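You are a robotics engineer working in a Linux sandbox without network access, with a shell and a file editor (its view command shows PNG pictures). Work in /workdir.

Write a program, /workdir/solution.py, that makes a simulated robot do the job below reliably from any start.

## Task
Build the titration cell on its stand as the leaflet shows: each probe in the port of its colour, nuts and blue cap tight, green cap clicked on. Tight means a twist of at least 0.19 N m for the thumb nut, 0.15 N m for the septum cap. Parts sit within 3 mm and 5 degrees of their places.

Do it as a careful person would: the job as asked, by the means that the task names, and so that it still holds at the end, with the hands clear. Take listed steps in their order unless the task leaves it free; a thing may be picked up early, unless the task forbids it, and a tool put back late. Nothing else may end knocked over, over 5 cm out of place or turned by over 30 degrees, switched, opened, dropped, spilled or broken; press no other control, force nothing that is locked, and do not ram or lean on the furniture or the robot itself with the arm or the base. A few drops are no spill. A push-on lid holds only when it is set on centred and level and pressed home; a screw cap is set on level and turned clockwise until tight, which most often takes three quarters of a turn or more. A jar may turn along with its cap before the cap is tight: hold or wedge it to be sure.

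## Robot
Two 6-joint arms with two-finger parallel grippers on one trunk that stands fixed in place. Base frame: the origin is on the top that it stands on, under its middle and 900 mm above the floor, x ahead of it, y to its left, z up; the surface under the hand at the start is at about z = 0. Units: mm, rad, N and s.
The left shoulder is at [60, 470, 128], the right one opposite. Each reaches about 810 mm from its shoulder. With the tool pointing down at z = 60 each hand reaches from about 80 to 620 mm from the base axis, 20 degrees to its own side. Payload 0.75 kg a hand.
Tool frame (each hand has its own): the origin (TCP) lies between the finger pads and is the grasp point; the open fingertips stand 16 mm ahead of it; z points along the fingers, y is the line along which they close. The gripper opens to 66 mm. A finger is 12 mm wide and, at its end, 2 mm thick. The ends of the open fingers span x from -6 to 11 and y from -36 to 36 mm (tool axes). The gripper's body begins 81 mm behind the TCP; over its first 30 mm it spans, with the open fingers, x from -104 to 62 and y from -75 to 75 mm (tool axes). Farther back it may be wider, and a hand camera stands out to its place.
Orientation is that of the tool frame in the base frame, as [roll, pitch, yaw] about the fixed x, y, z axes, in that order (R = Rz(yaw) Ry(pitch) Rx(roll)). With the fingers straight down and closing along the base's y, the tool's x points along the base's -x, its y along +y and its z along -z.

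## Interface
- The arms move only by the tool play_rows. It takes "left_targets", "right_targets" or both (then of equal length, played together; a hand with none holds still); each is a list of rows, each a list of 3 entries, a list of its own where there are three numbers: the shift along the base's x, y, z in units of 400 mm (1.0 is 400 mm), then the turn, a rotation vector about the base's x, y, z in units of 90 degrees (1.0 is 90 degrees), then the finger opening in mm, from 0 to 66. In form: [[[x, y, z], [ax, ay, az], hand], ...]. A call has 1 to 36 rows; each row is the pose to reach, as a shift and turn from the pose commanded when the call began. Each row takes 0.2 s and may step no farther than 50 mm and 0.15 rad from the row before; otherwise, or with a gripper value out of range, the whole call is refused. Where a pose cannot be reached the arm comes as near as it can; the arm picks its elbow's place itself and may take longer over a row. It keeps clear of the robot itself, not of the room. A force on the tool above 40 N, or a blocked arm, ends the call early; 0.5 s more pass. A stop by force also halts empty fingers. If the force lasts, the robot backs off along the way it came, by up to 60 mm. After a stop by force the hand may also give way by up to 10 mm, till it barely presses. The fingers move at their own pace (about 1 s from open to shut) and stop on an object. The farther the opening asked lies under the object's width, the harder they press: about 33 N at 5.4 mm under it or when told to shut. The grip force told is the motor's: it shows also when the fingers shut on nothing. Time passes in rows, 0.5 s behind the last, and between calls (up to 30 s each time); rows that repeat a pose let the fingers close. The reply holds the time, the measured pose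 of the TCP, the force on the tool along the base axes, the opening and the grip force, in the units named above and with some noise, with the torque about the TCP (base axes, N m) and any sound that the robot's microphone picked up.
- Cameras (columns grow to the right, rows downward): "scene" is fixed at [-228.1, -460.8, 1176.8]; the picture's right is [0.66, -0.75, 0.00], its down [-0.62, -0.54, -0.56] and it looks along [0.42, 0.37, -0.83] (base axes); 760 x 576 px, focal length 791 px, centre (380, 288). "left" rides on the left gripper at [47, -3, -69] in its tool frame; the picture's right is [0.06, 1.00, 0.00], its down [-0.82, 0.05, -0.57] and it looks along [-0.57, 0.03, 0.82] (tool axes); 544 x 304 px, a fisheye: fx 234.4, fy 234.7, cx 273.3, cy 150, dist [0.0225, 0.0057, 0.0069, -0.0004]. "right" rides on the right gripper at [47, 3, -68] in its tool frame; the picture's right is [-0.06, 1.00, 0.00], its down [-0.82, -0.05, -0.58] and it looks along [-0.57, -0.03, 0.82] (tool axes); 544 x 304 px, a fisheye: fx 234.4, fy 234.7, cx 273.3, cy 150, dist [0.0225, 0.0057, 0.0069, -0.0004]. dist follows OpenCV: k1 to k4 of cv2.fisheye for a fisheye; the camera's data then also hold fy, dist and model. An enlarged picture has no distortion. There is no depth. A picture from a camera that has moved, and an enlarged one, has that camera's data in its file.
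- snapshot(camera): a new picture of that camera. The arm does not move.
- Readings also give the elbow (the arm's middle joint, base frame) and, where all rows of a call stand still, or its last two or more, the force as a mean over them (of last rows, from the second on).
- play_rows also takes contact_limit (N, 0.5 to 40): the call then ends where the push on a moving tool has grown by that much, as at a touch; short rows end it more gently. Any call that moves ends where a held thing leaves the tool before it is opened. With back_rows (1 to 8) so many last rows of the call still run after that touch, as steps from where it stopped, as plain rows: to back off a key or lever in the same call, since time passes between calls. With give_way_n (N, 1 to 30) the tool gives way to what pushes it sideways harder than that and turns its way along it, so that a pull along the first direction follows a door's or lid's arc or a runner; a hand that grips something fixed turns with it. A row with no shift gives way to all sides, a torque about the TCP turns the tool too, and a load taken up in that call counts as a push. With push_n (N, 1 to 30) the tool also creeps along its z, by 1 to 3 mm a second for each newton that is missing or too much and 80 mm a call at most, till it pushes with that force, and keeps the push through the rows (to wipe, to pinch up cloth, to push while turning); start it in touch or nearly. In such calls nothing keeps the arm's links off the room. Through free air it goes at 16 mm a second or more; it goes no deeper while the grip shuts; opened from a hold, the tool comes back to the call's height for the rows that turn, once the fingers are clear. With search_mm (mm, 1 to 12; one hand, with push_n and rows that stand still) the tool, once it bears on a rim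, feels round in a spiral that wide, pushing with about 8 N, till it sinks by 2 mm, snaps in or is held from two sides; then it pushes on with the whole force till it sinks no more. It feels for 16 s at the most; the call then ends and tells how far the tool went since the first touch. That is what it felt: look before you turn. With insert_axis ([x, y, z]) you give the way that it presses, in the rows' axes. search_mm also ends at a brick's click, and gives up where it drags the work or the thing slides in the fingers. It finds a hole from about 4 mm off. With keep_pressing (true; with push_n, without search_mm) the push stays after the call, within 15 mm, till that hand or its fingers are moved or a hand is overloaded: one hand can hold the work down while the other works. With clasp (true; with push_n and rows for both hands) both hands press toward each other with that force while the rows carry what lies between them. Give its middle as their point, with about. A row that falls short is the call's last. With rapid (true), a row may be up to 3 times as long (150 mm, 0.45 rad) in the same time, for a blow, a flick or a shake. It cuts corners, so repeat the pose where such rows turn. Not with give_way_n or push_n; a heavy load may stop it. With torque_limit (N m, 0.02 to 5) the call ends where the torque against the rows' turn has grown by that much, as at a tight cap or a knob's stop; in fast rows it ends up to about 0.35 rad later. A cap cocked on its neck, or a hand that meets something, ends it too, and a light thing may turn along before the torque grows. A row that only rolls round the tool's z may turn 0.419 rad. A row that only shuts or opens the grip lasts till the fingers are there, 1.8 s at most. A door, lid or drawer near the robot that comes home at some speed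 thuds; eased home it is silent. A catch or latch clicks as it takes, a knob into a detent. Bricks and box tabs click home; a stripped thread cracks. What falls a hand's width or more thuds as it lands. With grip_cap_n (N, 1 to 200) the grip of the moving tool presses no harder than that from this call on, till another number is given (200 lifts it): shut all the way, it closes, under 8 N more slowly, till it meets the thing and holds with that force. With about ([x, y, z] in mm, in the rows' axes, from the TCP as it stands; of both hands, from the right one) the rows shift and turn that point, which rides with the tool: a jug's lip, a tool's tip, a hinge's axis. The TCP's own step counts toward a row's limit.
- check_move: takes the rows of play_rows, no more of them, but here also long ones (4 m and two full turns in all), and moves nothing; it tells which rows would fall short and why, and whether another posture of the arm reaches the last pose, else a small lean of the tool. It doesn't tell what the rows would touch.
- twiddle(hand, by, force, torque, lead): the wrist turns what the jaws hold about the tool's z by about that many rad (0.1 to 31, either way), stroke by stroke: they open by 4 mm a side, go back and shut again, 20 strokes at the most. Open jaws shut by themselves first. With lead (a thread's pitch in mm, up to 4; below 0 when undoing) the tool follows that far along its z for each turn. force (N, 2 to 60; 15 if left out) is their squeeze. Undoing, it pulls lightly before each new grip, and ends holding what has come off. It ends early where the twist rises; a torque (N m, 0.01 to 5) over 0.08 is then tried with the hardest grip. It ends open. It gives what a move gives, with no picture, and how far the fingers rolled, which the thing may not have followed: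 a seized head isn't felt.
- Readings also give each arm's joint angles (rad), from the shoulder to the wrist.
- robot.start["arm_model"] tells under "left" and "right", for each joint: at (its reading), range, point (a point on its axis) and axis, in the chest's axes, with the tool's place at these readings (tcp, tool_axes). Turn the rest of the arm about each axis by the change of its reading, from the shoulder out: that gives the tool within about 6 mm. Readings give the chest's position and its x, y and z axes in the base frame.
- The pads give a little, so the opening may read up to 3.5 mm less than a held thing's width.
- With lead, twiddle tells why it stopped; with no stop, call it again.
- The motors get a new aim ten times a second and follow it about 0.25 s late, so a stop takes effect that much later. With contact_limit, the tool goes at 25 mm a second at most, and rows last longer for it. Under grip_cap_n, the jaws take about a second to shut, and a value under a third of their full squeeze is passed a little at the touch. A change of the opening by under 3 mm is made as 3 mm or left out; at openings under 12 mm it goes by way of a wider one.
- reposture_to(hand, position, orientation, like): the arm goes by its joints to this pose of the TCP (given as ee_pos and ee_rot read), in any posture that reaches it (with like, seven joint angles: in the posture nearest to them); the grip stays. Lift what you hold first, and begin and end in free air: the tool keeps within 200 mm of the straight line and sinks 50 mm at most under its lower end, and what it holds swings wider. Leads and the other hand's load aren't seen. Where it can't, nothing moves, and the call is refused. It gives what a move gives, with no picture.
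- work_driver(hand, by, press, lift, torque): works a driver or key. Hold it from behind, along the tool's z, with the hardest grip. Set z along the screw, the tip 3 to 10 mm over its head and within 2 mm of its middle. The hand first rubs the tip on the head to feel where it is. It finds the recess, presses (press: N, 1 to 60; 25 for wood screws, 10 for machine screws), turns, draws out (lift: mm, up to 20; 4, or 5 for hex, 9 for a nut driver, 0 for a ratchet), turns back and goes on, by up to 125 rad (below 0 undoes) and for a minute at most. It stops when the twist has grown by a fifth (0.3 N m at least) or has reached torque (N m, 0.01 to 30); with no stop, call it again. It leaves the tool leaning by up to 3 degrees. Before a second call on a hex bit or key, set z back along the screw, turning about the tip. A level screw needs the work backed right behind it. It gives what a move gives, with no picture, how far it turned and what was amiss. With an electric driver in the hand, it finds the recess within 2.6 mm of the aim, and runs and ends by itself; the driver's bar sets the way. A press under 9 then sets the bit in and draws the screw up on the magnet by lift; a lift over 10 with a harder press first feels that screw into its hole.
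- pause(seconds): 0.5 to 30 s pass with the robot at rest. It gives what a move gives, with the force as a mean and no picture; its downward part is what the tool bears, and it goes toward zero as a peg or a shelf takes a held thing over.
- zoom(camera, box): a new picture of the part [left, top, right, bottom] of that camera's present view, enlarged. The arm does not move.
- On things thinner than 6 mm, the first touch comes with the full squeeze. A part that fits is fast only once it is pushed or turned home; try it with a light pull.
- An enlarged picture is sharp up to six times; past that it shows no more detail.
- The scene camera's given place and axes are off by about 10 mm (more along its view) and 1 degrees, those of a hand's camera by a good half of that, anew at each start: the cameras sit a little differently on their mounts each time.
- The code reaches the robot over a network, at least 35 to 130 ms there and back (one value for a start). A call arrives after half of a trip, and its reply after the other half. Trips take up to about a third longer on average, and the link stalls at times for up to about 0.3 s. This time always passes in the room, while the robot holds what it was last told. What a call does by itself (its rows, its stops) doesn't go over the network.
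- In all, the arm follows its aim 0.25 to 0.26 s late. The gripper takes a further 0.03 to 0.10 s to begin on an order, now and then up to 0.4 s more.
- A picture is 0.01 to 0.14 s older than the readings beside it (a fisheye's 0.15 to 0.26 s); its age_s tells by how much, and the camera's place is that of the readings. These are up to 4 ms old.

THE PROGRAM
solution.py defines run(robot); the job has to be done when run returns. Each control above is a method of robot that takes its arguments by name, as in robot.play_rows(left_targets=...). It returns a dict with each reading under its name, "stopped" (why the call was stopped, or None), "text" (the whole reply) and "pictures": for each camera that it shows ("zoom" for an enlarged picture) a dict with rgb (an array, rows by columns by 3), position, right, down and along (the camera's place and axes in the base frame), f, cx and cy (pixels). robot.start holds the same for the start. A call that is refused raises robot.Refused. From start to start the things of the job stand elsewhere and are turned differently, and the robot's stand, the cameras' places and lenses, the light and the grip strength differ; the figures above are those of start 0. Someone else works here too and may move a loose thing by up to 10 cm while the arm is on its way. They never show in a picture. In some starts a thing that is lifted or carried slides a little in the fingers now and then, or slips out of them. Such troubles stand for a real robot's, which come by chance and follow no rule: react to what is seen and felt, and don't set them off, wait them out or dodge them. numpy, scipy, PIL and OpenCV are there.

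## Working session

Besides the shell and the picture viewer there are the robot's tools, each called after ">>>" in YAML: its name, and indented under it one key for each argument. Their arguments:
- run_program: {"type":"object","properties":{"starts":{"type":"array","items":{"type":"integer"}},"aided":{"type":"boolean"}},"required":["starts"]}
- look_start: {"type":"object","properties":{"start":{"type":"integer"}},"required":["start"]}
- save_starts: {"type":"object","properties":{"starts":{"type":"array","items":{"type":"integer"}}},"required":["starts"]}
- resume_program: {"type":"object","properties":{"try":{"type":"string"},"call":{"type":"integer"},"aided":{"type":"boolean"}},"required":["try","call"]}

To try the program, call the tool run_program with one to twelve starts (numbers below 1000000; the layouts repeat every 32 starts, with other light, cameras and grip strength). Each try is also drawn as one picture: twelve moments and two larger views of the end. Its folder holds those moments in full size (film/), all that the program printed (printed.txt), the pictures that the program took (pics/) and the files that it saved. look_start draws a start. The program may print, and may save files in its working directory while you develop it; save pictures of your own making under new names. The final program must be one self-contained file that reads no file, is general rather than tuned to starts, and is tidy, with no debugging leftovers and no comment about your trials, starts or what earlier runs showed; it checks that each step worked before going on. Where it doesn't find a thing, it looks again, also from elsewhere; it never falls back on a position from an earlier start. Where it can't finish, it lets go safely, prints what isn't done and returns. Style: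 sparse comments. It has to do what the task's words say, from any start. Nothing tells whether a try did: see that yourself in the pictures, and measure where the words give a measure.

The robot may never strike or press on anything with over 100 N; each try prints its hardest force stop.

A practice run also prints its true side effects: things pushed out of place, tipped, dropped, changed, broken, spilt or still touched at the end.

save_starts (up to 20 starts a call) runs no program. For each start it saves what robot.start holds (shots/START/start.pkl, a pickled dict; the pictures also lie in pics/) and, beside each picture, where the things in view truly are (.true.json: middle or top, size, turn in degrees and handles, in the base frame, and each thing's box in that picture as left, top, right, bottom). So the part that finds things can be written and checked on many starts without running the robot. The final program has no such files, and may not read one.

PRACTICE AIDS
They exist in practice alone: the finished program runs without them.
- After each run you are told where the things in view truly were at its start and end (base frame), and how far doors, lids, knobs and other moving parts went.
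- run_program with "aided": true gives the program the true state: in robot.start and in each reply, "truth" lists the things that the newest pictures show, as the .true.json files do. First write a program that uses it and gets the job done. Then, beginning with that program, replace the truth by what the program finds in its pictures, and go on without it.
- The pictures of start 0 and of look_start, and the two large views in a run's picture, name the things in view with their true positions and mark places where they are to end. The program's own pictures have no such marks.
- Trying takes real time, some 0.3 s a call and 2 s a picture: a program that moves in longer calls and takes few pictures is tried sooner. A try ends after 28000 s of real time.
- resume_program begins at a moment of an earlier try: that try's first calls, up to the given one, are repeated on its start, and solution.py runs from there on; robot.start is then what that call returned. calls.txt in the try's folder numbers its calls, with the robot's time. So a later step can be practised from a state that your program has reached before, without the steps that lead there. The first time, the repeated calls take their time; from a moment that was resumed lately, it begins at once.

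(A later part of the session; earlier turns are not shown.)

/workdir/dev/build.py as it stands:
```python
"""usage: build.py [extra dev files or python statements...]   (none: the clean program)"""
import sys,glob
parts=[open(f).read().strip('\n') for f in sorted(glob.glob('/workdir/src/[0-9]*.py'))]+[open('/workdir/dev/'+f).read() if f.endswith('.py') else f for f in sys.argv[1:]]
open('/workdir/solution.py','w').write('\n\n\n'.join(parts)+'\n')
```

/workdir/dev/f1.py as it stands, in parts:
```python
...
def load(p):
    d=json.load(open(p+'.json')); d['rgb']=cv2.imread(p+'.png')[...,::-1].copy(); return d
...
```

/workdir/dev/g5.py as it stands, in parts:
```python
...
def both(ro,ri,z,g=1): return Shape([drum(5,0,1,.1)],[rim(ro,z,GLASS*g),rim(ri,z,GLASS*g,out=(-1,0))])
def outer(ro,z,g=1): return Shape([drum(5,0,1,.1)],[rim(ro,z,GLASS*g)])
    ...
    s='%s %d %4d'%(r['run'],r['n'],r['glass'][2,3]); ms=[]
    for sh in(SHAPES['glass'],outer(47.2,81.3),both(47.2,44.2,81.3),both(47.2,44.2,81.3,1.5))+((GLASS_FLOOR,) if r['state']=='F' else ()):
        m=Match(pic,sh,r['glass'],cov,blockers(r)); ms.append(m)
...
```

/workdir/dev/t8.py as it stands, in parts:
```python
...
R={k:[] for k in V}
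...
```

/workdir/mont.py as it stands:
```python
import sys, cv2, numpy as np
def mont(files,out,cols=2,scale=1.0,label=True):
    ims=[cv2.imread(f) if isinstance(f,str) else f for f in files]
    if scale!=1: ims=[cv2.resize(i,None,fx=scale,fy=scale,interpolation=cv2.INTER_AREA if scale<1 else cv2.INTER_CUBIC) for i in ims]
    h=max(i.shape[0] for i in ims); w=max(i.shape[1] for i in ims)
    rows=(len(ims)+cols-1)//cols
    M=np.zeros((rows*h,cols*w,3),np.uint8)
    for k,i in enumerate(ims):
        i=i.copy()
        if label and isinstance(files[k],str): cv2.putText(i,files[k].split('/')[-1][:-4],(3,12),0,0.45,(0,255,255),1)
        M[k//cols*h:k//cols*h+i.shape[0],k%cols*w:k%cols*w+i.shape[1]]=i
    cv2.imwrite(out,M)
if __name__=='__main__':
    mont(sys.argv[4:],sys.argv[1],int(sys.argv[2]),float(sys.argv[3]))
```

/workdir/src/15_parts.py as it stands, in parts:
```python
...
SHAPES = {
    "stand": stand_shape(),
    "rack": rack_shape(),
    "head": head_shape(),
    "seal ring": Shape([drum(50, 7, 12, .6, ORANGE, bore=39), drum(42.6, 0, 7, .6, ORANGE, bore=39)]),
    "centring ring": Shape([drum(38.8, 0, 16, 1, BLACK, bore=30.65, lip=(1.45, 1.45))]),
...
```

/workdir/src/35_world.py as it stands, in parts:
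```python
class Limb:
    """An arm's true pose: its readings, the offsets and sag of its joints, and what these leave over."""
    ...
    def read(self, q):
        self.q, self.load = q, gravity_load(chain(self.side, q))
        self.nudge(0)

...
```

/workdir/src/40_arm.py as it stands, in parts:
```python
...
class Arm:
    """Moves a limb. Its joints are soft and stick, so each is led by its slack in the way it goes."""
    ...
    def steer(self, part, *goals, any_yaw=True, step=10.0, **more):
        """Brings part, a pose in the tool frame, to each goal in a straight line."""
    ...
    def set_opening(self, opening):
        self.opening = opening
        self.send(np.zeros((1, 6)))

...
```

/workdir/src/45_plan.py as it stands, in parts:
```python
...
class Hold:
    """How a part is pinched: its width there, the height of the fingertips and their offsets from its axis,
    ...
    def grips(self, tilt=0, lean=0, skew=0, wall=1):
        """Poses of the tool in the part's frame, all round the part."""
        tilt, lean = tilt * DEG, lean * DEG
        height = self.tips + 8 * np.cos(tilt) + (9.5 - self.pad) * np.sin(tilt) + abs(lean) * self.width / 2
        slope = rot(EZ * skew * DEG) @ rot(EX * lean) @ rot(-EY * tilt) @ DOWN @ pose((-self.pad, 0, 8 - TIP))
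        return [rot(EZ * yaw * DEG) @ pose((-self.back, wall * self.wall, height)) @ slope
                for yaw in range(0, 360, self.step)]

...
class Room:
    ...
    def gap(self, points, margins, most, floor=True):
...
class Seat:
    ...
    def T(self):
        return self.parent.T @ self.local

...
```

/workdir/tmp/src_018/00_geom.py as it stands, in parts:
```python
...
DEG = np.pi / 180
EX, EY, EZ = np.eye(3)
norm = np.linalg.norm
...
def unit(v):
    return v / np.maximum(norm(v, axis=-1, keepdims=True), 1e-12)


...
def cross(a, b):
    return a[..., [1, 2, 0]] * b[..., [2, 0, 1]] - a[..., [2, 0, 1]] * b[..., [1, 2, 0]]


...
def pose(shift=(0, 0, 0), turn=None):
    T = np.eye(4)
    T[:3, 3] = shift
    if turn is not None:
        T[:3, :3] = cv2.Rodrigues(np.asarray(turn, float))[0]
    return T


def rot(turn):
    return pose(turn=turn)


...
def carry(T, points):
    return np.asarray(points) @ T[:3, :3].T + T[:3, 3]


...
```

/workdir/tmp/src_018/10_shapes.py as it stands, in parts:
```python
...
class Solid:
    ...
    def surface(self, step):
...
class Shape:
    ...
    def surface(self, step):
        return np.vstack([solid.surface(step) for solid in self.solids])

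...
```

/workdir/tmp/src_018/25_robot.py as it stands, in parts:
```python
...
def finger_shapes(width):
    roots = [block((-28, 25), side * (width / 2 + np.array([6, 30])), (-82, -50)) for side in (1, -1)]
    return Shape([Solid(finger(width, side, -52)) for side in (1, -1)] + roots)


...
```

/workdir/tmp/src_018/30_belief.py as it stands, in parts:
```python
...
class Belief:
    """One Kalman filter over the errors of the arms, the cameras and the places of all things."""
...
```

View /workdir/tmp/m.png

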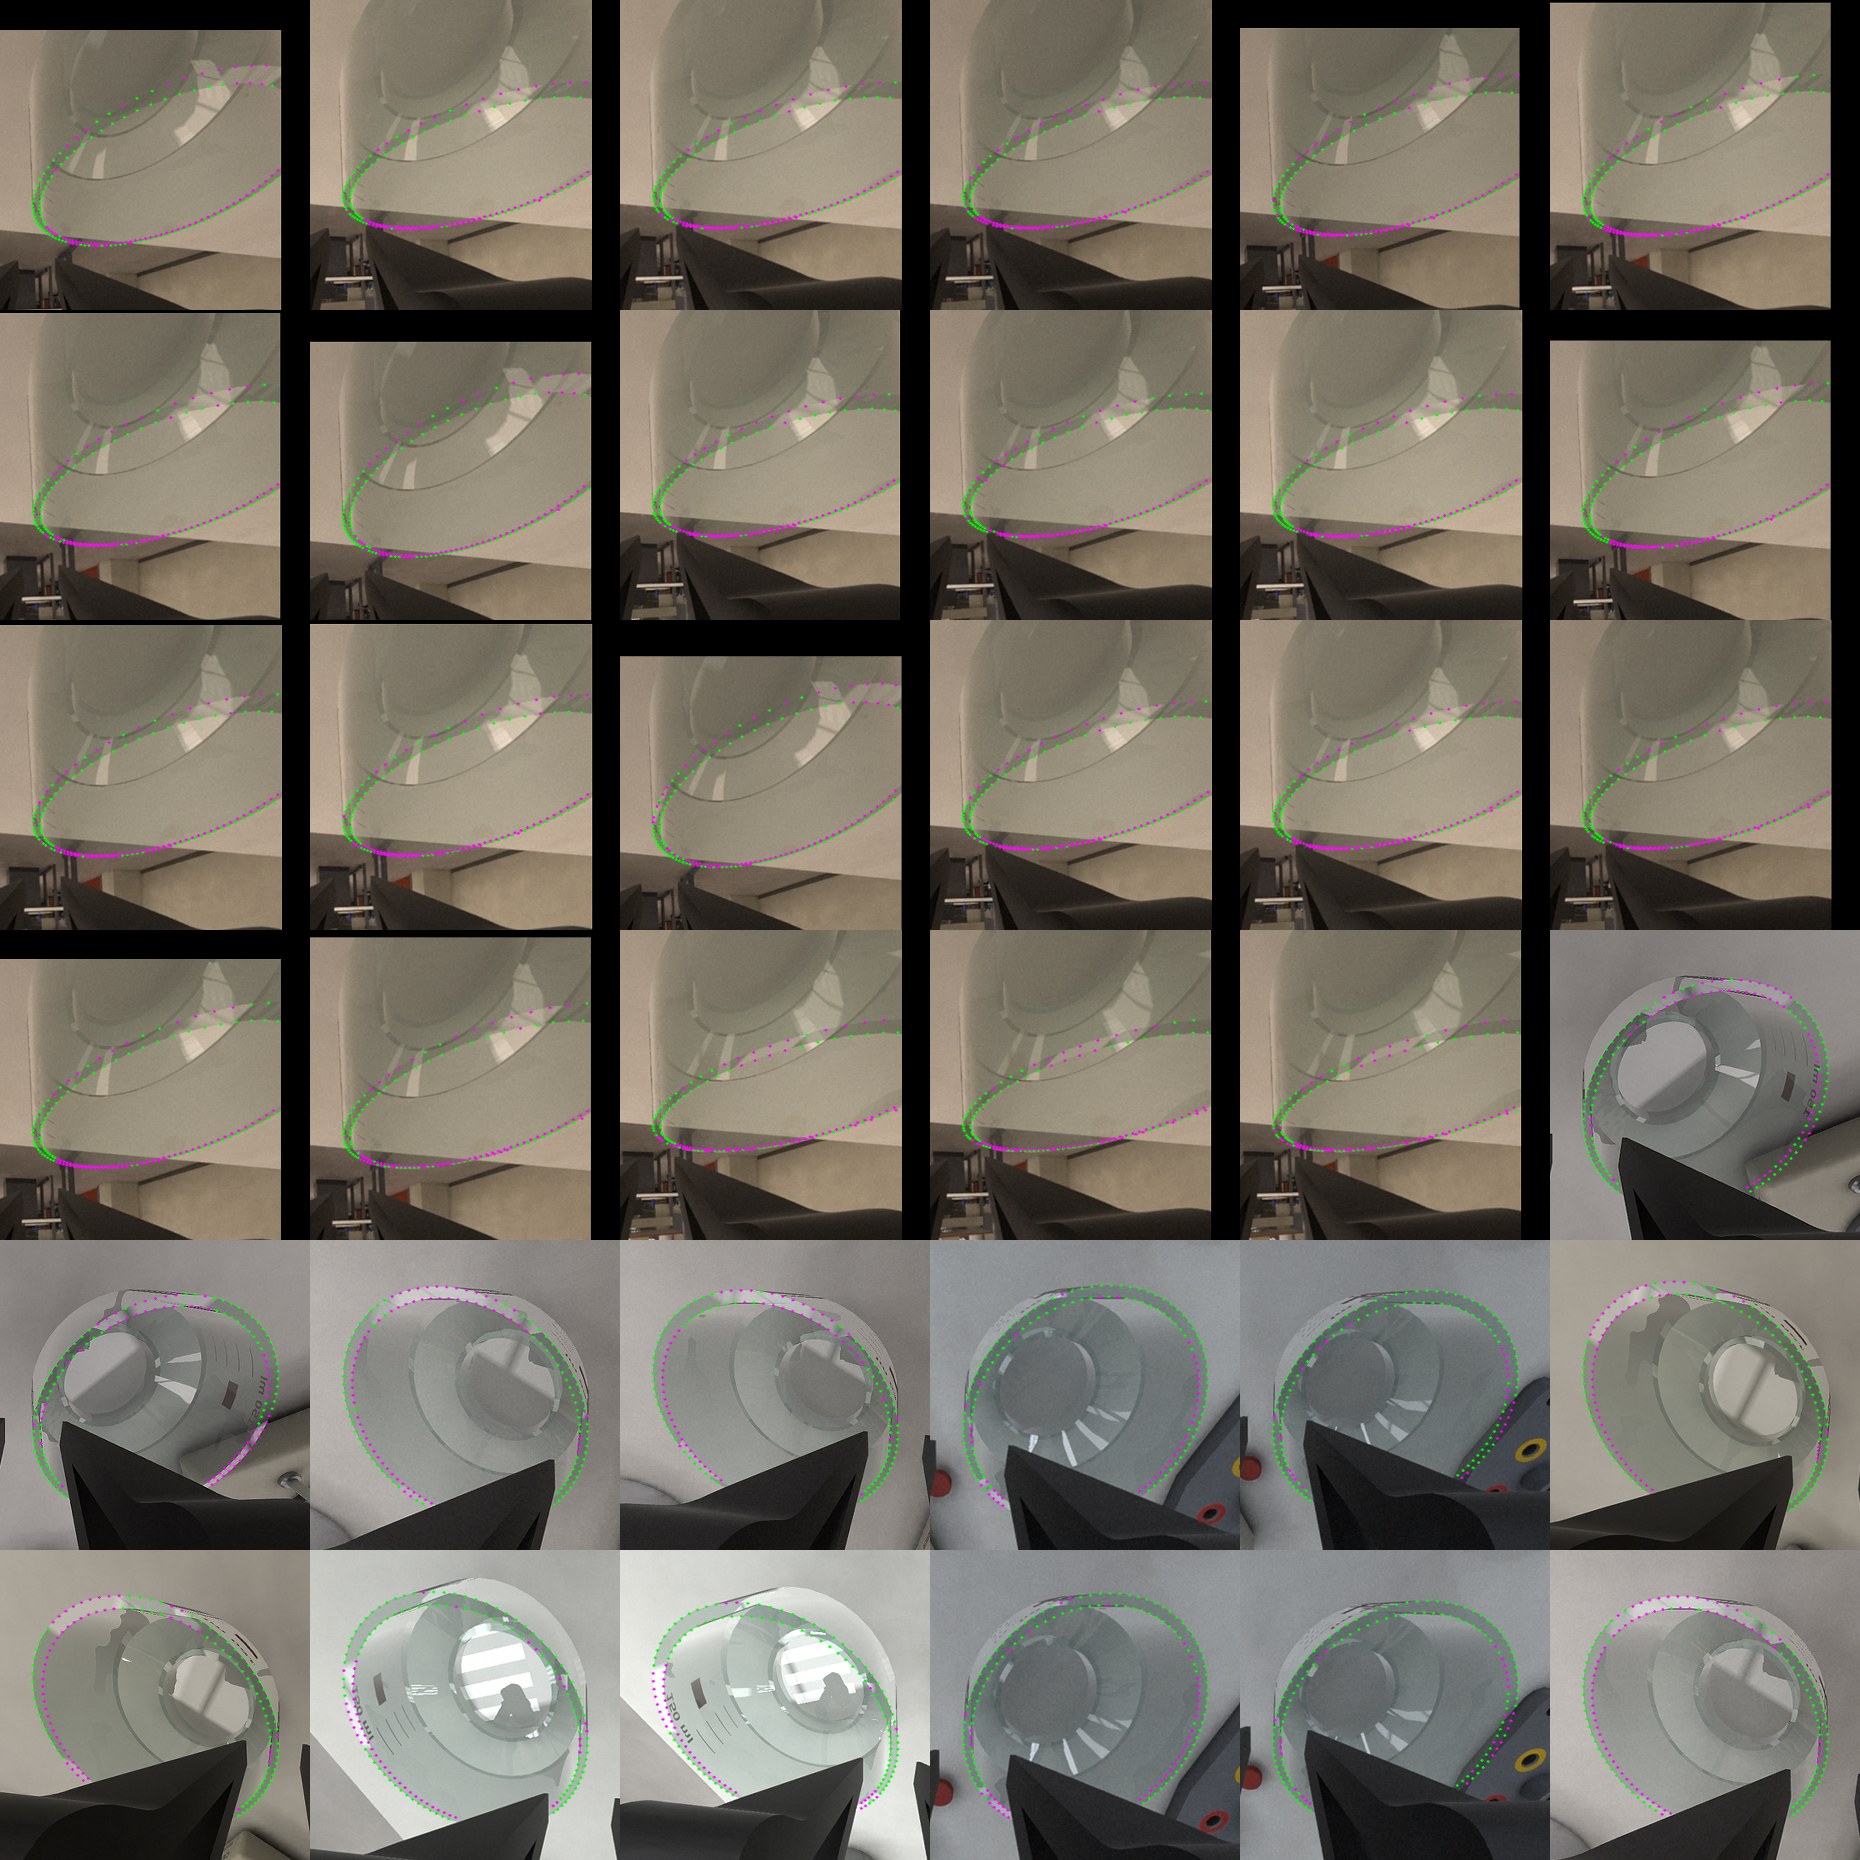

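```bash
cd /workdir/dev && python - <<'E'
import re
s=open('g5.py').read()
s=s.replace("(SHAPES['glass'],outer(47.2,81.3),both(47.2,44.2,81.3),both(47.2,44.2,81.3,1.5))","(SHAPES['glass'],both(47.2,44.2,81.3,1.5),outer(47.2,81.3,1.5))")
open('g5.py','w').write(s)
E
python g5.py H; cp ../tmp/m.png ../tmp/mH.png; python g5.py F
```

```text
022_start19 88  150 | 54/55 [ 0.  -0.   0.2] | 70/52 [2.  2.4 0.1] | 79/51 [2.  2.4 0.1]
022_start19 90  150 | 42/40 [ 4.8 -4.3  0.2] | 50/45 [ 4.2  0.6 -0.8] | 68/48 [1.8 2.4 0.4]
022_start19 93  150 | 38/48 [ 4.4  0.4 -0.2] | 52/45 [ 4.2  0.7 -0.9] | 76/48 [1.8 2.5 0.1]
022_start14 74  139 | 37/40 [ 2.1 -3.9 -0. ] | 52/41 [-1.9 -2.2 -0.8] | 56/43 [-2.6 -1.9 -0.1]
022_start14 76  139 | 41/40 [ 4.1 -8.6 -0.1] | 70/46 [ 0.1 -0.1  0.1] | 77/46 [ 0.1 -0.1  0.2]
022_start14 79  139 | 41/39 [ 3.9 -8.5  0.3] | 68/45 [ 0.2 -0.1  0. ] | 70/47 [ 0.1  0.  -0.2]
022_start8 108  142 | 27/34 [ 9.4 -6.3 -0.1] | 69/44 [-0.1 -0.8  0.1] | 81/44 [ 0.2 -0.7 -0.4]
022_start8 110  142 | 36/33 [11.2 -8.6 -0.2] | 64/44 [ 0.1 -0.8 -0.2] | 74/44 [ 0.1 -0.7 -0.2]
022_start8 113  142 | 30/35 [11.6 -8.3 -0.6] | 72/43 [ 0.2 -0.8 -0.3] | 81/44 [ 0.2 -0.7 -0.3]
018_start2 72  134 | 36/35 [ 6.  -7.5  0.2] | 56/28 [-5.3 -1.4 -0.7] | 70/30 [-5.3 -1.4 -0.6]
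018_start2 74  135 | 18/27 [-1.9 -6.1 -0. ] | 56/27 [-5.4 -1.1 -0.6] | 62/31 [-5.4 -1.1 -0.6]
018_start2 77  134 | 54/31 [-5.5 -1.1  0.1] | 55/28 [-5.4 -1.  -0.7] | 64/31 [-5.4 -1.  -0.5]
018_start16 74  135 | 45/55 [-0.1 -5.4 -0.5] | 69/45 [-0.2  0.1 -0. ] | 76/45 [-0.3  0.1 -0. ]
018_start16 76  135 | 54/52 [-2.2 -2.7 -0.8] | 69/45 [-0.3 -0.1 -0.2] | 78/45 [-0.4 -0.  -0.1]
018_start16 79  135 | 54/45 [-2.9 -3.7 -0.5] | 78/45 [-0.3 -0.1 -0.2] | 79/45 [-0.3 -0.  -0.1]
018_start8 122  143 | 40/42 [ 2.7 -0.4 -0.1] | 65/44 [-0.3 -0.8 -0.3] | 52/43 [ 0.3  0.9 -0.8]
018_start8 124  143 | 28/36 [ 6.3 -4.9 -0.4] | 65/43 [-0.2 -0.8 -0. ] | 84/45 [-0.3 -0.7 -0.4]
018_start8 127  143 | 33/33 [5.2 0.1 0.1] | 66/42 [-0.2 -0.8  0.1] | 77/43 [-0.3 -0.8  0.2]
018_start14 79  140 | 40/40 [ 4.7 -6.9  0. ] | 70/48 [ 0.6  1.1 -0.7] | 80/48 [ 0.6  1.1 -0.7]
018_start14 81  140 | 41/40 [ 4.8 -7.1  0. ] | 66/46 [ 0.8  0.9 -0. ] | 70/47 [0.8 1.  0. ]
018_start14 84  140 | 38/40 [ 4.3 -7.3  0. ] | 65/45 [ 0.7  0.8 -0.1] | 72/47 [0.7 0.9 0.1]
022_start19 101  254 | 61/100 [ 0.1  1.9 -1.5] | 52/100 [ 0.2  1.8 -1.9] | 78/100 [ 0.1  1.8 -1.7] | 75/100 [-0.   2.7 -1.3] true [0. 2.]
022_start19 104  199 | 49/80 [ 0.   1.9 -1.6] | 55/75 [ 0.   1.8 -1.8] | 68/76 [-0.   1.8 -1.7] | 92/100 [-0.   2.6 -1.8] true [0. 2.]
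022_start19 106  178 | 37/76 [ 0.4  3.  -2.9] | 60/71 [ 0.1  1.7 -1.8] | 67/72 [-0.4  1.6 -3.5] | 94/100 [-0.   2.6 -1.9] true [0. 2.]
022_start19 115  197 | 33/80 [-0.   4.1 -1.6] | 52/73 [-0.9  0.8 -1.8] | 63/75 [-0.9  0.8 -1.7] | 90/100 [-1.   1.7 -1.6] true [-1.  1.]
022_start19 162  175 | 96/53 [-1.5  1.5  0.3] | 79/56 [-1.6  1.5  0.2] | 96/55 [-1.5  1.4  0.1] | 72/63 [-1.8  2.  -0.8] true [-1.  1.]
022_start19 164  152 | 74/32 [-1.4  1.5  0.1] | 67/33 [-1.5  1.6  0. ] | 78/32 [-1.5  1.6 -0. ] | 72/75 [-1.7  2.  -0.8] true [-1.  1.]
022_start19 174  177 | 95/63 [ 0.5 -0.5 -0.1] | 78/63 [ 0.5 -0.5 -0.3] | 97/60 [ 0.5 -0.5 -0.3] | 85/100 [-0.1  0.4 -0.9] true [ 2. -1.]
022_start19 177  178 | 97/57 [ 2.  -1.3 -1.1] | 79/61 [ 2.1 -1.3 -1.4] | 97/60 [ 2.1 -1.3 -1.3] | 84/95 [ 1.6 -0.9 -1.6] true [ 2. -1.]
022_start19 188  174 | 98/54 [ 2.1 -1.6 -1.5] | 78/54 [ 2.1 -1.5 -1.7] | 98/53 [ 2.1 -1.5 -1.7] | 91/60 [ 2.1 -1.2 -2. ] true [ 2. -2.]
022_start19 190  151 | 95/50 [ 2.  -1.4 -1.3] | 75/51 [ 1.9 -1.3 -1.4] | 95/50 [ 1.9 -1.3 -1.4] | 92/65 [ 1.9 -1.  -1.9] true [ 2. -2.]
022_start19 202  176 | 99/56 [ 1.4 -0.  -0.8] | 77/59 [ 1.4 -0.  -0.9] | 99/54 [ 1.4  0.  -1. ] | 89/94 [ 1.5  0.3 -1.7] true [0. 2.]
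022_start14 87  243 | 21/100 [ 4.9 -4.1 -1. ] | 52/100 [ 1.7 -1.1 -1.4] | 80/100 [ 1.7 -1.1 -1.4] | 75/100 [ 1.3 -0.6 -1. ] true [ 2. -1.]
022_start14 129  176 | 62/58 [ 1.3 -1.2 -0.7] | 53/55 [ 1.3 -1.1 -0.7] | 67/55 [ 1.3 -1.1 -0.7] | 91/75 [ 1.2 -0.9 -1.3] true [ 2. -1.]
022_start14 131  151 | 56/48 [ 1.3 -1.2 -0.6] | 46/59 [ 1.8 -5.6 -1.2] | 65/48 [ 1.3 -1.6 -0.8] | 83/84 [ 1.2 -0.9 -1.4] true [ 2. -1.]
022_start14 142  177 | 77/67 [ 0.6 -2.1 -1. ] | 54/72 [ 0.7 -2.3 -1.3] | 80/67 [ 0.7 -2.4 -1.3] | 89/100 [ 0.5 -1.7 -1.7] true [ 0. -2.]
022_start8 121  249 | 31/86 [ 2.4 -1.8 -0.8] | 52/89 [-0.6  0.1 -1.6] | 73/86 [-0.6  0.1 -1.4] | 35/100 [-0.8 -0.  -1.2] true [-1.  0.]
022_start8 142  177 | 62/53 [-0.8 -0.2 -0.9] | 41/54 [-0.8 -0.4 -1.3] | 65/54 [-0.8 -0.2 -1.1] | 69/60 [-1.   0.  -1.7] true [-1.  0.]
022_start8 144  151 | 69/41 [-0.7 -0.7 -1.2] | 40/51 [-0.7 -4.5 -1.9] | 79/44 [-0.7 -0.7 -1.3] | 70/75 [-1.  -0.3 -1.9] true [-1.  0.]
022_start8 153  177 | 63/62 [-0.3 -2.1 -0.9] | 54/66 [-0.3 -2.3 -1.3] | 71/62 [-0.3 -2.3 -1.2] | 68/100 [-0.5 -1.5 -1.7] true [ 0. -2.]
018_start2 87  240 | 31/86 [ 1.5 -0.8 -1.2] | 48/91 [-0.9  1.  -1.5] | 79/88 [-0.9  1.1 -1.3] | 32/100 [-1.7  0.8 -0.8] true [-1.  2.]
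018_start2 126  174 | 91/50 [-0.9  1.2 -1.2] | 80/50 [-0.9  1.2 -1.4] | 95/50 [-0.9  1.2 -1.3] | 76/60 [-1.   1.2 -1.5] true [-1.  2.]
018_start2 128  149 | 98/23 [-1.1  1.1 -1.1] | 62/30 [-1.   1.  -1.3] | 99/25 [-1.1  1.  -1.2] | 72/70 [-1.1  1.1 -1.6] true [-1.  2.]
018_start2 137  173 | 90/48 [ 1.5 -0.6 -1.3] | 70/55 [ 1.6 -0.6 -1.5] | 92/50 [ 1.5 -0.6 -1.4] | 71/100 [ 1.3 -0.5 -1.6] true [1. 0.]
018_start16 90  221 | 50/100 [ 1.5 -1.1 -1.4] | 50/100 [ 1.5 -1.2 -1.7] | 70/100 [ 1.5 -1.1 -1.5] | 80/100 [ 1.4 -0.4 -1.4] true [ 2. -1.]
018_start16 133  183 | 96/56 [ 1.6 -0.9 -1.3] | 83/57 [ 1.7 -0.9 -1.6] | 96/56 [ 1.6 -0.9 -1.5] | 58/85 [ 1.4 -0.7 -1.6] true [ 2. -1.]
018_start16 135  158 | 99/50 [ 1.5 -0.9 -1.3] | 79/52 [ 1.6 -0.9 -1.5] | 99/51 [ 1.6 -0.9 -1.4] | 62/83 [ 1.5 -0.7 -1.7] true [ 2. -1.]
018_start16 144  181 | 86/57 [ 1.7 -0.6 -1.3] | 75/63 [ 1.8 -0.7 -1.6] | 85/58 [ 1.8 -0.7 -1.5] | 69/100 [ 1.4 -0.5 -1.6] true [ 2. -1.]
018_start8 135  250 | 30/91 [-2.3  2.5 -1.7] | 52/89 [-0.2 -0.1 -1.6] | 73/87 [-0.2 -0.  -1.4] | 32/100 [-0.3 -0.2 -1.4] true [0. 0.]
018_start8 146  177 | 61/53 [-0.4 -0.  -1.3] | 46/54 [-0.4 -0.2 -1.6] | 63/52 [-0.3 -0.2 -1.6] | 79/72 [-0.5 -0.3 -1.8] true [0. 0.]
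018_start8 148  154 | 65/48 [-0.5 -0.  -1.3] | 57/48 [-0.4 -0.2 -1.5] | 72/47 [-0.4 -0.2 -1.5] | 65/82 [-0.5 -0.2 -1.8] true [0. 0.]
018_start8 157  178 | 60/59 [-0.2 -0.4 -1.2] | 51/62 [-0.2 -0.5 -1.4] | 67/60 [-0.1 -0.5 -1.4] | 76/100 [-0.2 -0.6 -1.6] true [ 1. -1.]
018_start8 160  182 | 63/57 [-0.2 -0.4 -1.2] | 57/59 [-0.2 -0.4 -1.3] | 65/58 [-0.2 -0.4 -1.2] | 85/90 [-0.2 -0.6 -1.5] true [ 1. -1.]
018_start8 168  181 | 62/60 [-0.3 -0.3 -1.1] | 52/63 [-0.2 -0.4 -1.4] | 65/61 [-0.2 -0.4 -1.4] | 75/100 [-0.4 -0.6 -1.5] true [ 1. -2.]
018_start8 171  183 | 66/58 [-0.4 -0.3 -1.1] | 59/59 [-0.3 -0.3 -1.3] | 66/57 [-0.3 -0.3 -1.3] | 76/100 [-0.5 -0.7 -1.5] true [ 1. -2.]
018_start8 172  183 | 68/58 [-0.4 -0.1 -1. ] | 61/60 [-0.4 -0.3 -1.3] | 65/58 [-0.4 -0.2 -1.2] | 71/100 [-0.5 -0.6 -1.4] true [ 1. -2.]
018_start8 180  180 | 57/53 [-0.5 -0.2 -1. ] | 46/54 [-0.4 -0.4 -1.2] | 63/54 [-0.4 -0.4 -1.2] | 76/76 [-0.6 -0.7 -1.4] true [-1. -1.]
018_start8 182  154 | 70/45 [-0.5 -0.2 -1. ] | 53/48 [-0.5 -0.2 -1.1] | 71/44 [-0.5 -0.1 -1.1] | 68/85 [-0.6 -0.6 -1.5] true [-1. -1.]
018_start8 194  182 | 60/59 [-0.3 -0.5 -0.9] | 53/63 [-0.2 -0.6 -1.1] | 66/61 [-0.2 -0.5 -1.1] | 81/100 [-0.4 -1.  -1.4] true [ 1. -2.]
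018_start14 93  247 | 62/100 [ 0.3  1.2 -1.5] | 51/100 [ 0.3  1.1 -1.8] | 76/100 [ 0.3  1.1 -1.7] | 72/100 [ 0.1  1.6 -1.4] true [0. 2.]
018_start14 129  176 | 68/56 [ 0.4  1.5 -1. ] | 50/56 [ 0.4  1.3 -1.4] | 65/57 [ 0.4  1.4 -1.3] | 69/83 [ 0.4  1.4 -1.4] true [0. 2.]
018_start14 130  176 | 66/85 [ 0.4  1.4 -1.4] | 49/86 [ 0.5  1.3 -1.6] | 65/86 [ 0.5  1.3 -1.5] | 78/83 [ 0.3  1.1 -1.7] true [0. 2.]
018_start14 132  145 | 73/46 [ 0.5  1.5 -1.1] | 58/51 [ 0.4  1.2 -1.3] | 79/46 [ 0.4  1.3 -1.2] | 95/64 [ 0.3  1.3 -1.6] true [0. 2.]
018_start14 145  151 | 41/58 [-2.   3.6 -1.1] | 35/67 [-0.9 -2.1 -0.7] | 65/58 [-1.7  0.8 -0.9] | 87/87 [-1.8  0.9 -1.3] true [-1.  1.]
018_start14 148  175 | 69/60 [-1.7  0.6 -0.7] | 54/62 [-1.8  0.6 -0.9] | 78/60 [-1.8  0.8 -0.8] | 94/85 [-1.9  0.6 -1.4] true [-1.  1.]
018_start14 149  175 | 69/61 [ 0.4  1.6 -1. ] | 52/63 [ 0.4  1.7 -0.9] | 76/62 [ 0.4  1.7 -1. ] | 88/87 [ 0.3  1.6 -1.4] true [-1.  1.]
018_start14 150  175 | 68/63 [-1.7  1.5 -1.2] | 55/65 [-1.8  1.8 -1. ] | 78/63 [-1.8  1.8 -1.1] | 80/100 [-1.7  1.6 -1.6] true [-1.  1.]
018_start14 161  174 | 75/55 [ 0.4  1.1 -1.1] | 57/61 [ 0.4  1.3 -1. ] | 82/55 [ 0.4  1.3 -1.1] | 81/100 [ 0.6  0.8 -1.5] true [ 1. -2.]
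```

View /workdir/tmp/mH.png

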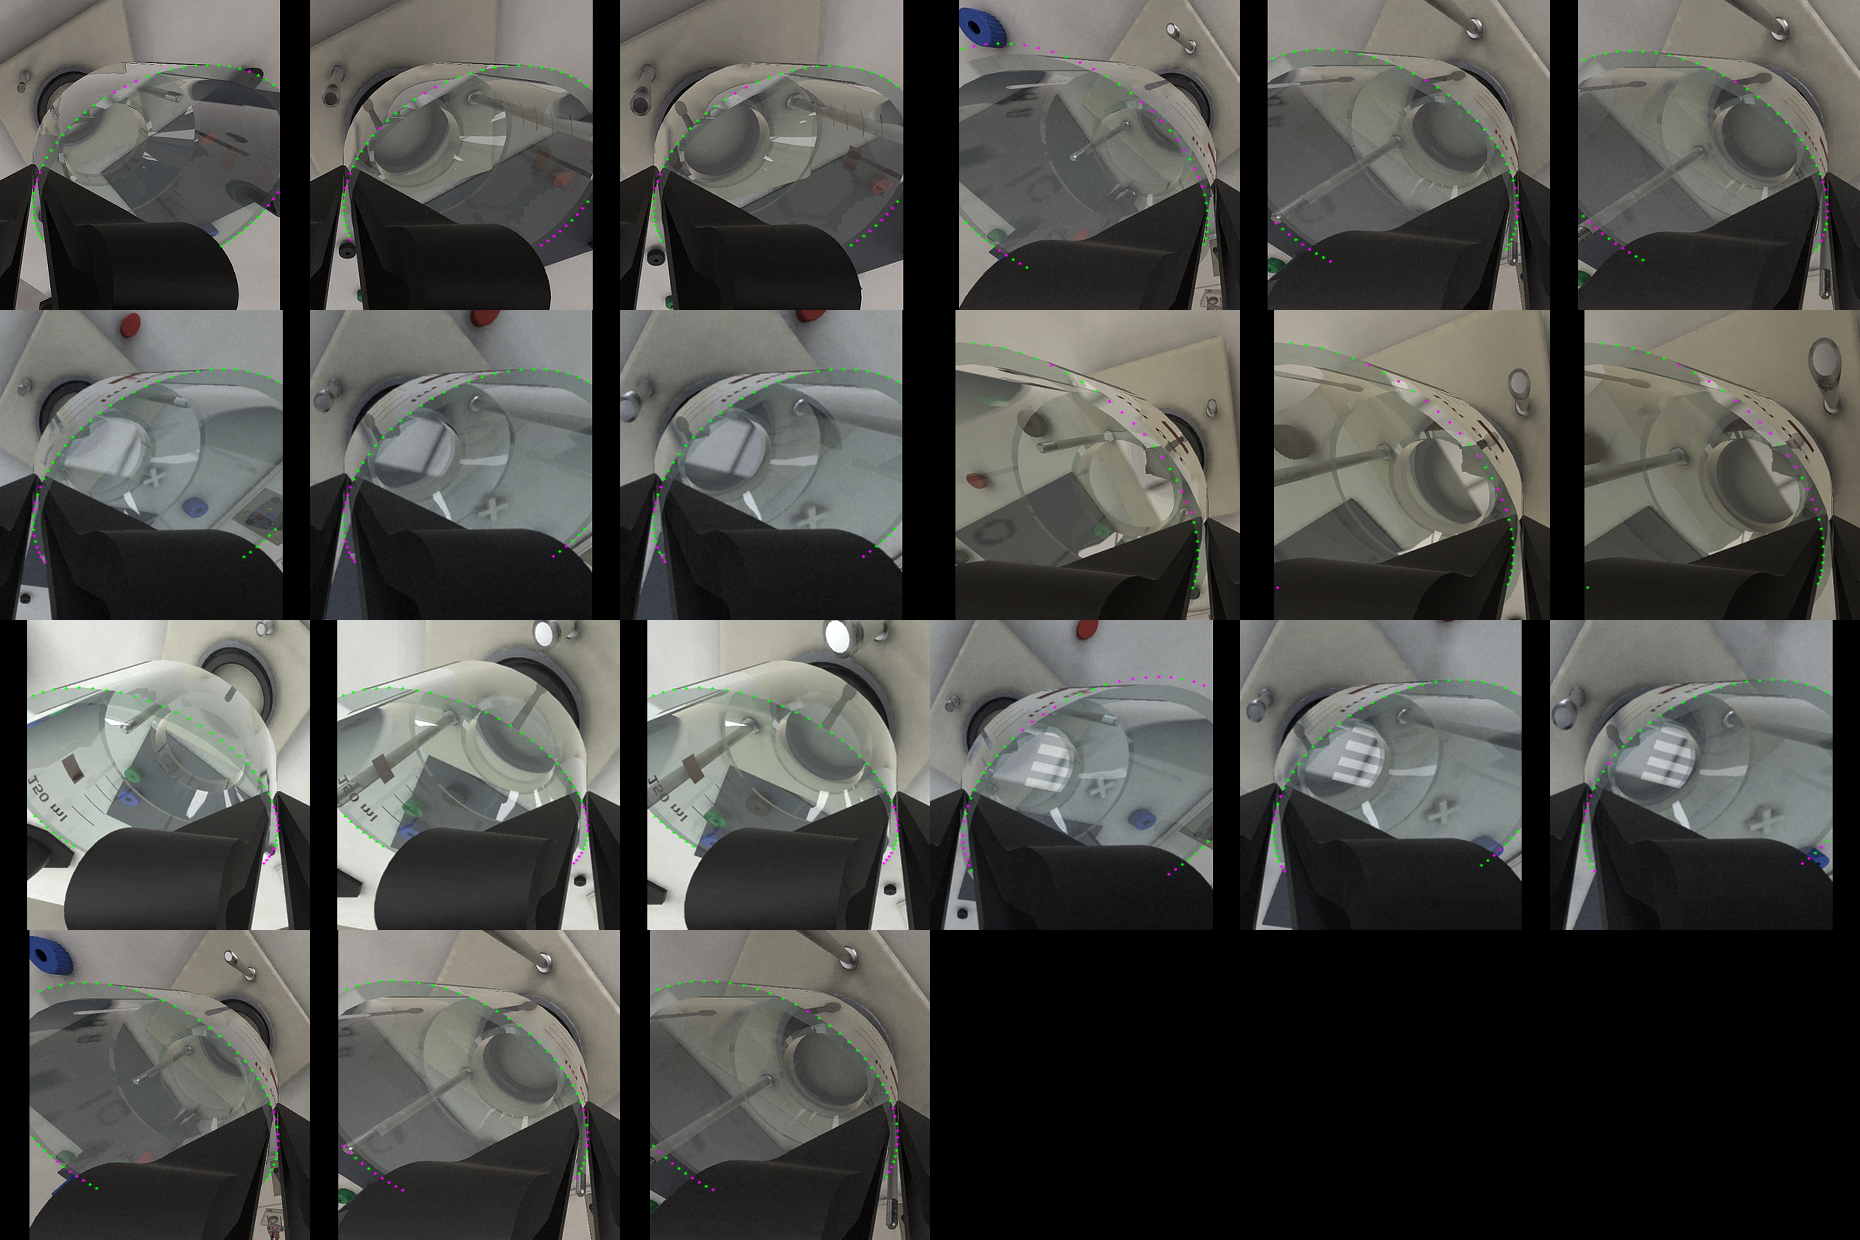

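```bash
cd /workdir/dev && cat > g6.py <<'E'
from lib import *
for run,a,b,side in(('022_start8',141,154,'left'),('022_start14',128,143,'left'),('022_start19',161,175,'right'),('022_start19',187,203,'right')):
    calls=pickle.load(open('/workdir/runs/%s/calls.pkl'%run,'rb')); print(run); R=None
    for n in range(a,b):
        name,k,rep=calls[n-1]
        if name!='play_rows': continue
        d={u['name'][:6]:u for u in rep['truth']}; R=Rotation.from_euler('xyz',rep[side+'_ee_rot']).as_matrix()
        if 'cell s' not in d: continue
        c=np.array(d['cell s']['centre']); x=unit(R[:,0]*(1,1,0)); y=unit(R[:,1]*(1,1,0))
        f=lambda u:'(%.1f %.1f z%d t%d)'%((np.array(u['centre'])-c)@x,(np.array(u['centre'])-c)@y,u['centre'][2],u['tilt'])
        p=np.array(rep[side+'_ee_pos'])
        print(n,'tcp (%.1f %.1f z%.1f)'%((p-c)@x,(p-c)@y,p[2]),'tilt x %.1f y %.1f'%(np.degrees(R[:,2]@x),np.degrees(R[:,2]@y)),'w',rep[side+'_width'],*[k[:4]+f(d[k]) for k in('glass ','stirri') if k in d],rep[side+'_ft_force'])
E
python g6.py; python - <<'E'
from lib import *
for tilt,back,tips,pad in((6,-14,3,3.5),(9,-14,4.5,3.5),(12,-14,4.5,3.5),(9,-12,4.5,3.5),(9,-16,4.5,3.5)):
    g=pose(EZ*4)@Hold(10,tips,back=back,pad=pad).grips(tilt)[0]
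    for w in(10,14):
        P=carry(g,finger_shapes(w).surface(2)); out=[]
        for z0,z1 in((8,19),(19,40),(40,81.3)):
            Q=P[(P[:,2]>z0)&(P[:,2]<z1)]; wall=np.interp(Q[:,2],[19,40],[26.5,44.2]); gap=wall-norm(Q[:,:2],axis=1)
            out+=['%.1f@%s'%(gap[s].min(),Q[s][gap[s].argmin()].round()) for s in(Q[:,0]>0,Q[:,0]<0) if s.any()]
        print(tilt,back,w,*out)
E
```

```text
022_start8
141 tcp (-14.5 3.5 z182.0) tilt x -8.1 y 1.1 w 8.7 glas(0.2 -1.0 z79 t0) stir(-0.2 1.0 z168 t0) [3.0, -6.0, 1.7]
143 tcp (-15.1 1.3 z148.0) tilt x -8.3 y 1.3 w 8.7 glas(0.2 -1.0 z79 t0) stir(0.0 0.0 z134 t0) [0.0, -0.5, 3.3]
145 tcp (-14.5 1.5 z72.3) tilt x -8.4 y 1.3 w 8.7 glas(0.2 -1.0 z79 t0) stir(-0.2 1.0 z58 t0) [-0.3, -1.6, 2.8]
148 tcp (-15.2 0.9 z66.8) tilt x -8.6 y 1.1 w 8.7 glas(-1.0 -0.1 z79 t0) stir(-1.0 -0.1 z53 t0) [0.9, -0.1, 3.0]
149 tcp (-14.6 0.9 z62.4) tilt x -8.6 y 1.1 w 8.7 glas(-2.0 -0.3 z79 t0) stir(0.0 0.0 z48 t0) [0.6, -0.8, 4.8]
150 tcp (-14.6 0.9 z62.4) tilt x -8.7 y 1.1 w 8.7 glas(-2.0 -0.3 z79 t0) stir(0.0 0.0 z48 t0) [0.3, 1.1, -0.9]
151 tcp (-14.6 1.5 z62.5) tilt x -8.7 y 1.2 w 13.8 glas(-3.0 -0.4 z80 t2) stir(0.0 0.0 z49 t2) [1.0, -1.0, 0.8]
152 tcp (-14.4 3.1 z181.8) tilt x -8.6 y 1.5 w 13.8 glas(-2.0 -0.3 z79 t0) stir(0.0 0.0 z48 t0) [1.0, -0.8, -4.3]
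022_start14
128 tcp (-15.8 3.0 z183.4) tilt x -7.4 y 1.2 w 9.0 glas(-0.7 2.1 z79 t0) stir(-1.8 1.3 z170 t0) [-2.6, 2.9, -1.2]
130 tcp (-14.7 1.7 z146.4) tilt x -7.4 y 1.3 w 9.0 glas(-0.7 2.1 z79 t0) stir(0.0 0.0 z133 t0) [0.2, -0.3, 2.7]
132 tcp (-16.1 2.0 z69.7) tilt x -7.4 y 1.2 w 9.0 glas(-1.8 1.3 z79 t0) stir(-1.8 1.3 z56 t0) [0.8, -0.6, 2.1]
135 tcp (-16.1 0.6 z61.7) tilt x -7.2 y 0.6 w 9.0 glas(-2.0 0.3 z79 t1) stir(-1.1 -0.8 z48 t0) [-0.1, 1.4, 2.4]
136 tcp (-15.7 0.5 z63.3) tilt x -7.0 y 0.4 w 9.0 glas(-2.0 0.3 z79 t0) stir(-1.1 -0.8 z50 t1) [0.5, -0.2, -4.7]
137 tcp (-16.0 1.3 z64.5) tilt x -7.3 y 0.9 w 9.0 glas(-2.0 0.3 z79 t0) stir(-1.0 0.2 z51 t0) [5.2, -5.5, -1.8]
138 tcp (-16.9 1.3 z62.2) tilt x -7.8 y 0.9 w 9.0 glas(-3.0 0.5 z79 t1) stir(-2.0 0.3 z49 t0) [0.4, -1.2, 3.9]
139 tcp (-16.5 0.7 z62.1) tilt x -7.7 y 0.8 w 9.0 glas(-2.0 0.3 z79 t1) stir(-2.0 0.3 z49 t0) [-0.3, 2.0, -1.6]
140 tcp (-16.5 0.9 z62.3) tilt x -7.8 y 0.7 w 14.0 glas(-3.0 0.5 z80 t3) stir(-2.1 -0.7 z49 t3) [0.6, -0.3, -1.0]
141 tcp (-17.0 1.4 z184.6) tilt x -7.8 y 1.0 w 14.4 glas(-2.0 0.3 z79 t0) stir(-2.0 0.3 z48 t0) [1.0, -0.7, -3.2]
022_start19
161 tcp (-14.6 -2.5 z182.2) tilt x -5.4 y -0.6 w 8.8 glas(1.3 0.6 z79 t0) stir(0.6 1.9 z165 t1) [3.7, 10.3, 1.8]
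163 tcp (-14.8 -4.7 z151.1) tilt x -5.7 y -0.0 w 8.8 glas(1.3 0.6 z79 t0) stir(0.0 0.0 z134 t0) [0.7, 1.3, 2.4]
165 tcp (-15.7 -4.0 z74.7) tilt x -6.0 y -0.3 w 8.8 glas(1.3 0.6 z79 t0) stir(0.0 0.0 z58 t0) [-0.2, 0.9, 2.5]
168 tcp (-15.7 -3.0 z68.8) tilt x -5.9 y -0.2 w 8.8 glas(0.3 0.9 z79 t0) stir(0.3 0.9 z52 t0) [-1.0, 1.4, 3.2]
169 tcp (-15.6 -3.5 z68.3) tilt x -5.9 y -0.3 w 8.8 glas(0.3 0.9 z79 t0) stir(0.0 0.0 z51 t0) [2.5, 4.2, -0.9]
170 tcp (-15.4 -3.5 z65.4) tilt x -5.9 y 0.1 w 8.8 glas(-0.6 1.3 z79 t0) stir(0.0 0.0 z48 t0) [0.9, 2.3, 9.0]
171 tcp (-15.5 -3.4 z65.5) tilt x -5.9 y 0.1 w 8.8 glas(-0.6 1.3 z79 t0) stir(0.0 0.0 z48 t0) [0.5, 3.5, -0.5]
172 tcp (-14.5 -3.6 z65.3) tilt x -5.8 y 0.1 w 13.8 glas(-1.9 0.7 z79 t0) stir(0.3 0.9 z48 t0) [0.6, 2.2, -0.2]
173 tcp (-13.7 -4.7 z181.7) tilt x -5.5 y -0.0 w 13.8 glas(-2.2 -0.3 z79 t0) stir(0.0 0.0 z48 t0) [0.2, 0.0, -3.0]
022_start19
187 tcp (-11.2 2.8 z186.0) tilt x -10.1 y 3.7 w 8.8 glas(2.3 -1.6 z79 t0) stir(-1.0 -0.2 z167 t4) [3.9, 8.8, 1.5]
189 tcp (-12.2 1.2 z154.6) tilt x -10.4 y 3.6 w 8.8 glas(2.3 -1.6 z79 t0) stir(-1.8 -1.4 z135 t4) [-0.1, 0.7, 2.5]
191 tcp (-12.0 1.6 z76.6) tilt x -10.4 y 3.7 w 8.8 glas(1.2 -0.8 z79 t0) stir(-1.0 -0.2 z57 t4) [0.2, -0.1, 2.2]
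194 tcp (-11.8 0.7 z71.1) tilt x -10.1 y 3.7 w 8.8 glas(-0.8 -1.2 z79 t0) stir(-0.8 -1.2 z52 t4) [0.1, -1.2, 2.3]
195 tcp (-13.1 0.3 z71.9) tilt x -10.2 y 3.6 w 8.8 glas(-1.8 -1.3 z79 t0) stir(-1.8 -1.3 z53 t4) [-2.2, -3.0, 0.8]
196 tcp (-12.8 1.1 z71.0) tilt x -10.2 y 3.6 w 8.8 glas(-1.8 -1.3 z79 t0) stir(-2.0 -0.4 z52 t4) [2.9, 4.1, 1.2]
197 tcp (-12.9 1.2 z71.0) tilt x -10.2 y 3.6 w 8.8 glas(-1.8 -1.3 z79 t0) stir(-2.0 -0.4 z52 t4) [0.0, -3.8, 0.0]
198 tcp (-13.1 0.9 z68.9) tilt x -10.4 y 3.4 w 8.8 glas(-1.8 -1.3 z79 t0) stir(-1.8 -1.3 z50 t4) [0.1, -2.3, 8.5]
199 tcp (-12.9 0.9 z69.0) tilt x -10.3 y 3.4 w 8.8 glas(-2.0 -0.4 z79 t0) stir(-1.8 -1.3 z50 t4) [0.5, -1.0, -1.5]
200 tcp (-12.6 1.1 z69.1) tilt x -10.3 y 3.5 w 13.8 glas(-3.0 -0.5 z80 t2) stir(-2.0 -0.4 z49 t2) [-0.6, -0.8, -1.1]
201 tcp (-12.4 2.8 z184.6) tilt x -10.1 y 3.7 w 13.8 glas(-2.0 -0.4 z79 t0) stir(-2.0 -0.4 z48 t0) [0.7, 1.4, -1.8]
6 -14 10 2.2@[22.  9. 19.] 2.7@[23. 11. 21.] 23.7@[-0. 19. 38.] -8.4@[39. 35. 77.] 6.3@[-14.  35.  80.]
6 -14 14 1.4@[22. 11. 19.] 1.8@[23. 13. 21.] 21.7@[-0. 21. 38.] -9.8@[39. 37. 77.] 4.5@[-14.  37.  80.]
9 -14 10 2.8@[22.  9. 19.] 3.4@[22.  9. 20.] 23.6@[-1. 18. 37.] -6.0@[36. 35. 80.] 4.9@[-18.  35.  81.]
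9 -14 14 1.9@[22. 11. 19.] 2.5@[22. 11. 20.] 21.6@[-1. 20. 37.] -7.5@[36. 37. 80.] 3.1@[-18.  37.  81.]
12 -14 10 3.8@[22.  7. 18.] 3.1@[22.  9. 19.] 22.1@[-1. 17. 34.] -3.7@[33. 35. 81.] 3.1@[-21.  35.  81.]
12 -14 14 3.1@[22.  9. 18.] 2.2@[22. 11. 19.] 20.1@[-1. 19. 34.] -5.2@[33. 37. 81.] 1.4@[-21.  37.  81.]
9 -12 10 4.6@[20.  9. 19.] 5.2@[20.  9. 20.] 20.7@[-0. 15. 30.] -4.6@[34. 35. 80.] 4.0@[-20.  35.  81.]
9 -12 14 3.7@[20. 11. 19.] 4.3@[20. 11. 20.] 18.7@[-0. 17. 30.] -6.1@[34. 37. 80.] 2.2@[-20.  37.  81.]
9 -16 10 0.9@[24.  9. 19.] 1.5@[24.  9. 20.] -7.5@[38. 35. 80.] 5.8@[-16.  35.  81.]
9 -16 14 0.1@[24. 11. 19.] 0.7@[24. 11. 20.] -8.9@[38. 37. 80.] 4.0@[-16.  37.  81.]
```

```bash
cd /workdir && cat > dev/y2.py <<'E'
np.set_printoptions(suppress=True, precision=1, linewidth=200)
def run(robot):
    limb=Limb(Belief(),SIDE); arm=Arm(robot,limb); arm.opening=0; arm.doubt=3
    T0=limb.T; x=unit(T0[:3,0]*(1,1,0)); y=cross(x,EZ); P=pose((3.5,0,8))
    def st(tag):
        d={u['name'][:6]:u for u in arm.reply['truth']}; c=np.array(d['cell s']['centre'])
        f=lambda u:'(%.1f %.1f z%d t%d)'%((np.array(u['centre'])-c)@x,(np.array(u['centre'])-c)@y,u['centre'][2],u['tilt'])
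        p=(limb.T@P)[:3,3]-(T0@P)[:3,3]
        print(tag,'pad %.1f %.1f %.1f'%(p@x,p@y,p[2]),'tilt %.1f'%np.degrees(limb.T[:3,2]@x),*[k[:4]+f(d[k]) for k in('glass ','stirri') if k in d])
    G=T0@P; G[:3,:3]=rot(T0[:3,1]*-TILT*DEG)[:3,:3]@G[:3,:3]
    for dx,dz in STEPS:
        arm.steer(P,pose(x*dx+EZ*dz)@G,any_yaw=False,step=4); st((dx,dz))
    arm.set_opening(14); st('open')
E
python dev/build.py y2.py "SIDE='left';TILT=5;STEPS=[(0,0),(0,0),(0,-3),(0,-6),(0,-9.5)]"
```

```text
(no output)
```

>>> resume_program:
  try: "022_start8"
  call: 147
  aided: true

```text
start 8: the program ran to its end; ended at 270 s after 6 calls; force stops 0; side effects: none; picture: runs/023_start8/film.png
truly, at the start (base frame, mm): cell stirrer stand middle [180.0, 132.0, 77.0], turned 87.0 degrees; centring ring middle [466.0, 238.0, 8.0], turned -153.0 degrees; glass titration cell middle [275.0, 350.0, 41.0], turned -100.0 degrees; stirring cross middle [355.0, 181.0, 6.0], turned -124.0 degrees; seal ring middle [219.0, 502.0, 6.0], turned 140.0 degrees; cell head middle [444.0, 431.0, 16.0], turned -50.0 degrees; rubber septum middle [281.0, 256.0, 7.0], turned -135.0 degrees; drying tube middle [420.0, -70.0, 101.0], turned -90.0 degrees; platinum electrode middle [420.0, -170.0, 67.0], turned -90.0 degrees; dosing tip middle [420.0, -120.0, 63.0], turned -90.0 degrees; drain tube middle [420.0, -20.0, 63.0], turned -90.0 degrees; thumb nut middle [284.0, -9.0, 13.0], turned -112.0 degrees; thumb nut middle [184.0, -71.0, 9.0], turned -78.0 degrees; thumb nut middle [251.0, -263.0, 9.0], turned -109.0 degrees; septum cap middle [499.0, 60.0, 11.0], turned -3.0 degrees; vent cap middle [540.0, -72.0, 10.0], turned 133.0 degrees
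truly, at the end (base frame, mm): cell stirrer stand middle [241.0, 157.0, 77.0], turned 67.0 degrees; centring ring middle [240.0, 157.0, 46.0], turned -142.0 degrees; glass titration cell middle [241.0, 156.0, 79.0], turned -136.0 degrees; stirring cross middle [243.0, 156.0, 48.0], turned -172.0 degrees; seal ring middle [219.0, 502.0, 6.0], turned 140.0 degrees; cell head middle [444.0, 431.0, 16.0], turned -50.0 degrees; rubber septum middle [281.0, 256.0, 7.0], turned -135.0 degrees; drying tube middle [420.0, -70.0, 101.0], turned -90.0 degrees; platinum electrode middle [420.0, -170.0, 67.0], turned -90.0 degrees; dosing tip middle [420.0, -120.0, 63.0], turned -90.0 degrees; drain tube middle [420.0, -20.0, 63.0], turned -90.0 degrees; thumb nut middle [284.0, -9.0, 13.0], turned -112.0 degrees; thumb nut middle [184.0, -71.0, 9.0], turned -78.0 degrees; thumb nut middle [251.0, -263.0, 9.0], turned -109.0 degrees; septum cap middle [499.0, 60.0, 11.0], turned -3.0 degrees; vent cap middle [540.0, -72.0, 10.0], turned 133.0 degrees
(0, 0) pad 2.3 -0.9 -5.6 tilt -12.5 glas(0.2 -1.0 z79 t0) stir(2.0 0.3 z51 t4)
(0, 0) pad -0.1 0.4 -1.8 tilt -13.2 glas(0.2 -1.0 z79 t0) stir(-0.2 1.0 z55 t5)
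(0, -3) pad 0.6 -0.1 -4.2 tilt -13.6 glas(0.2 -1.0 z79 t0) stir(0.8 1.1 z53 t6)
(0, -6) pad 0.2 0.3 -5.7 tilt -13.3 glas(0.2 -1.0 z79 t0) stir(-0.3 2.0 z51 t5)
(0, -9.5) pad -0.7 0.4 -7.9 tilt -13.7 glas(-0.8 -1.1 z79 t0) stir(-1.3 1.8 z49 t5)
open pad -0.8 0.3 -7.8 tilt -13.7 glas(-1.0 -0.2 z79 t0) stir(-1.3 1.8 z48 t0)
```

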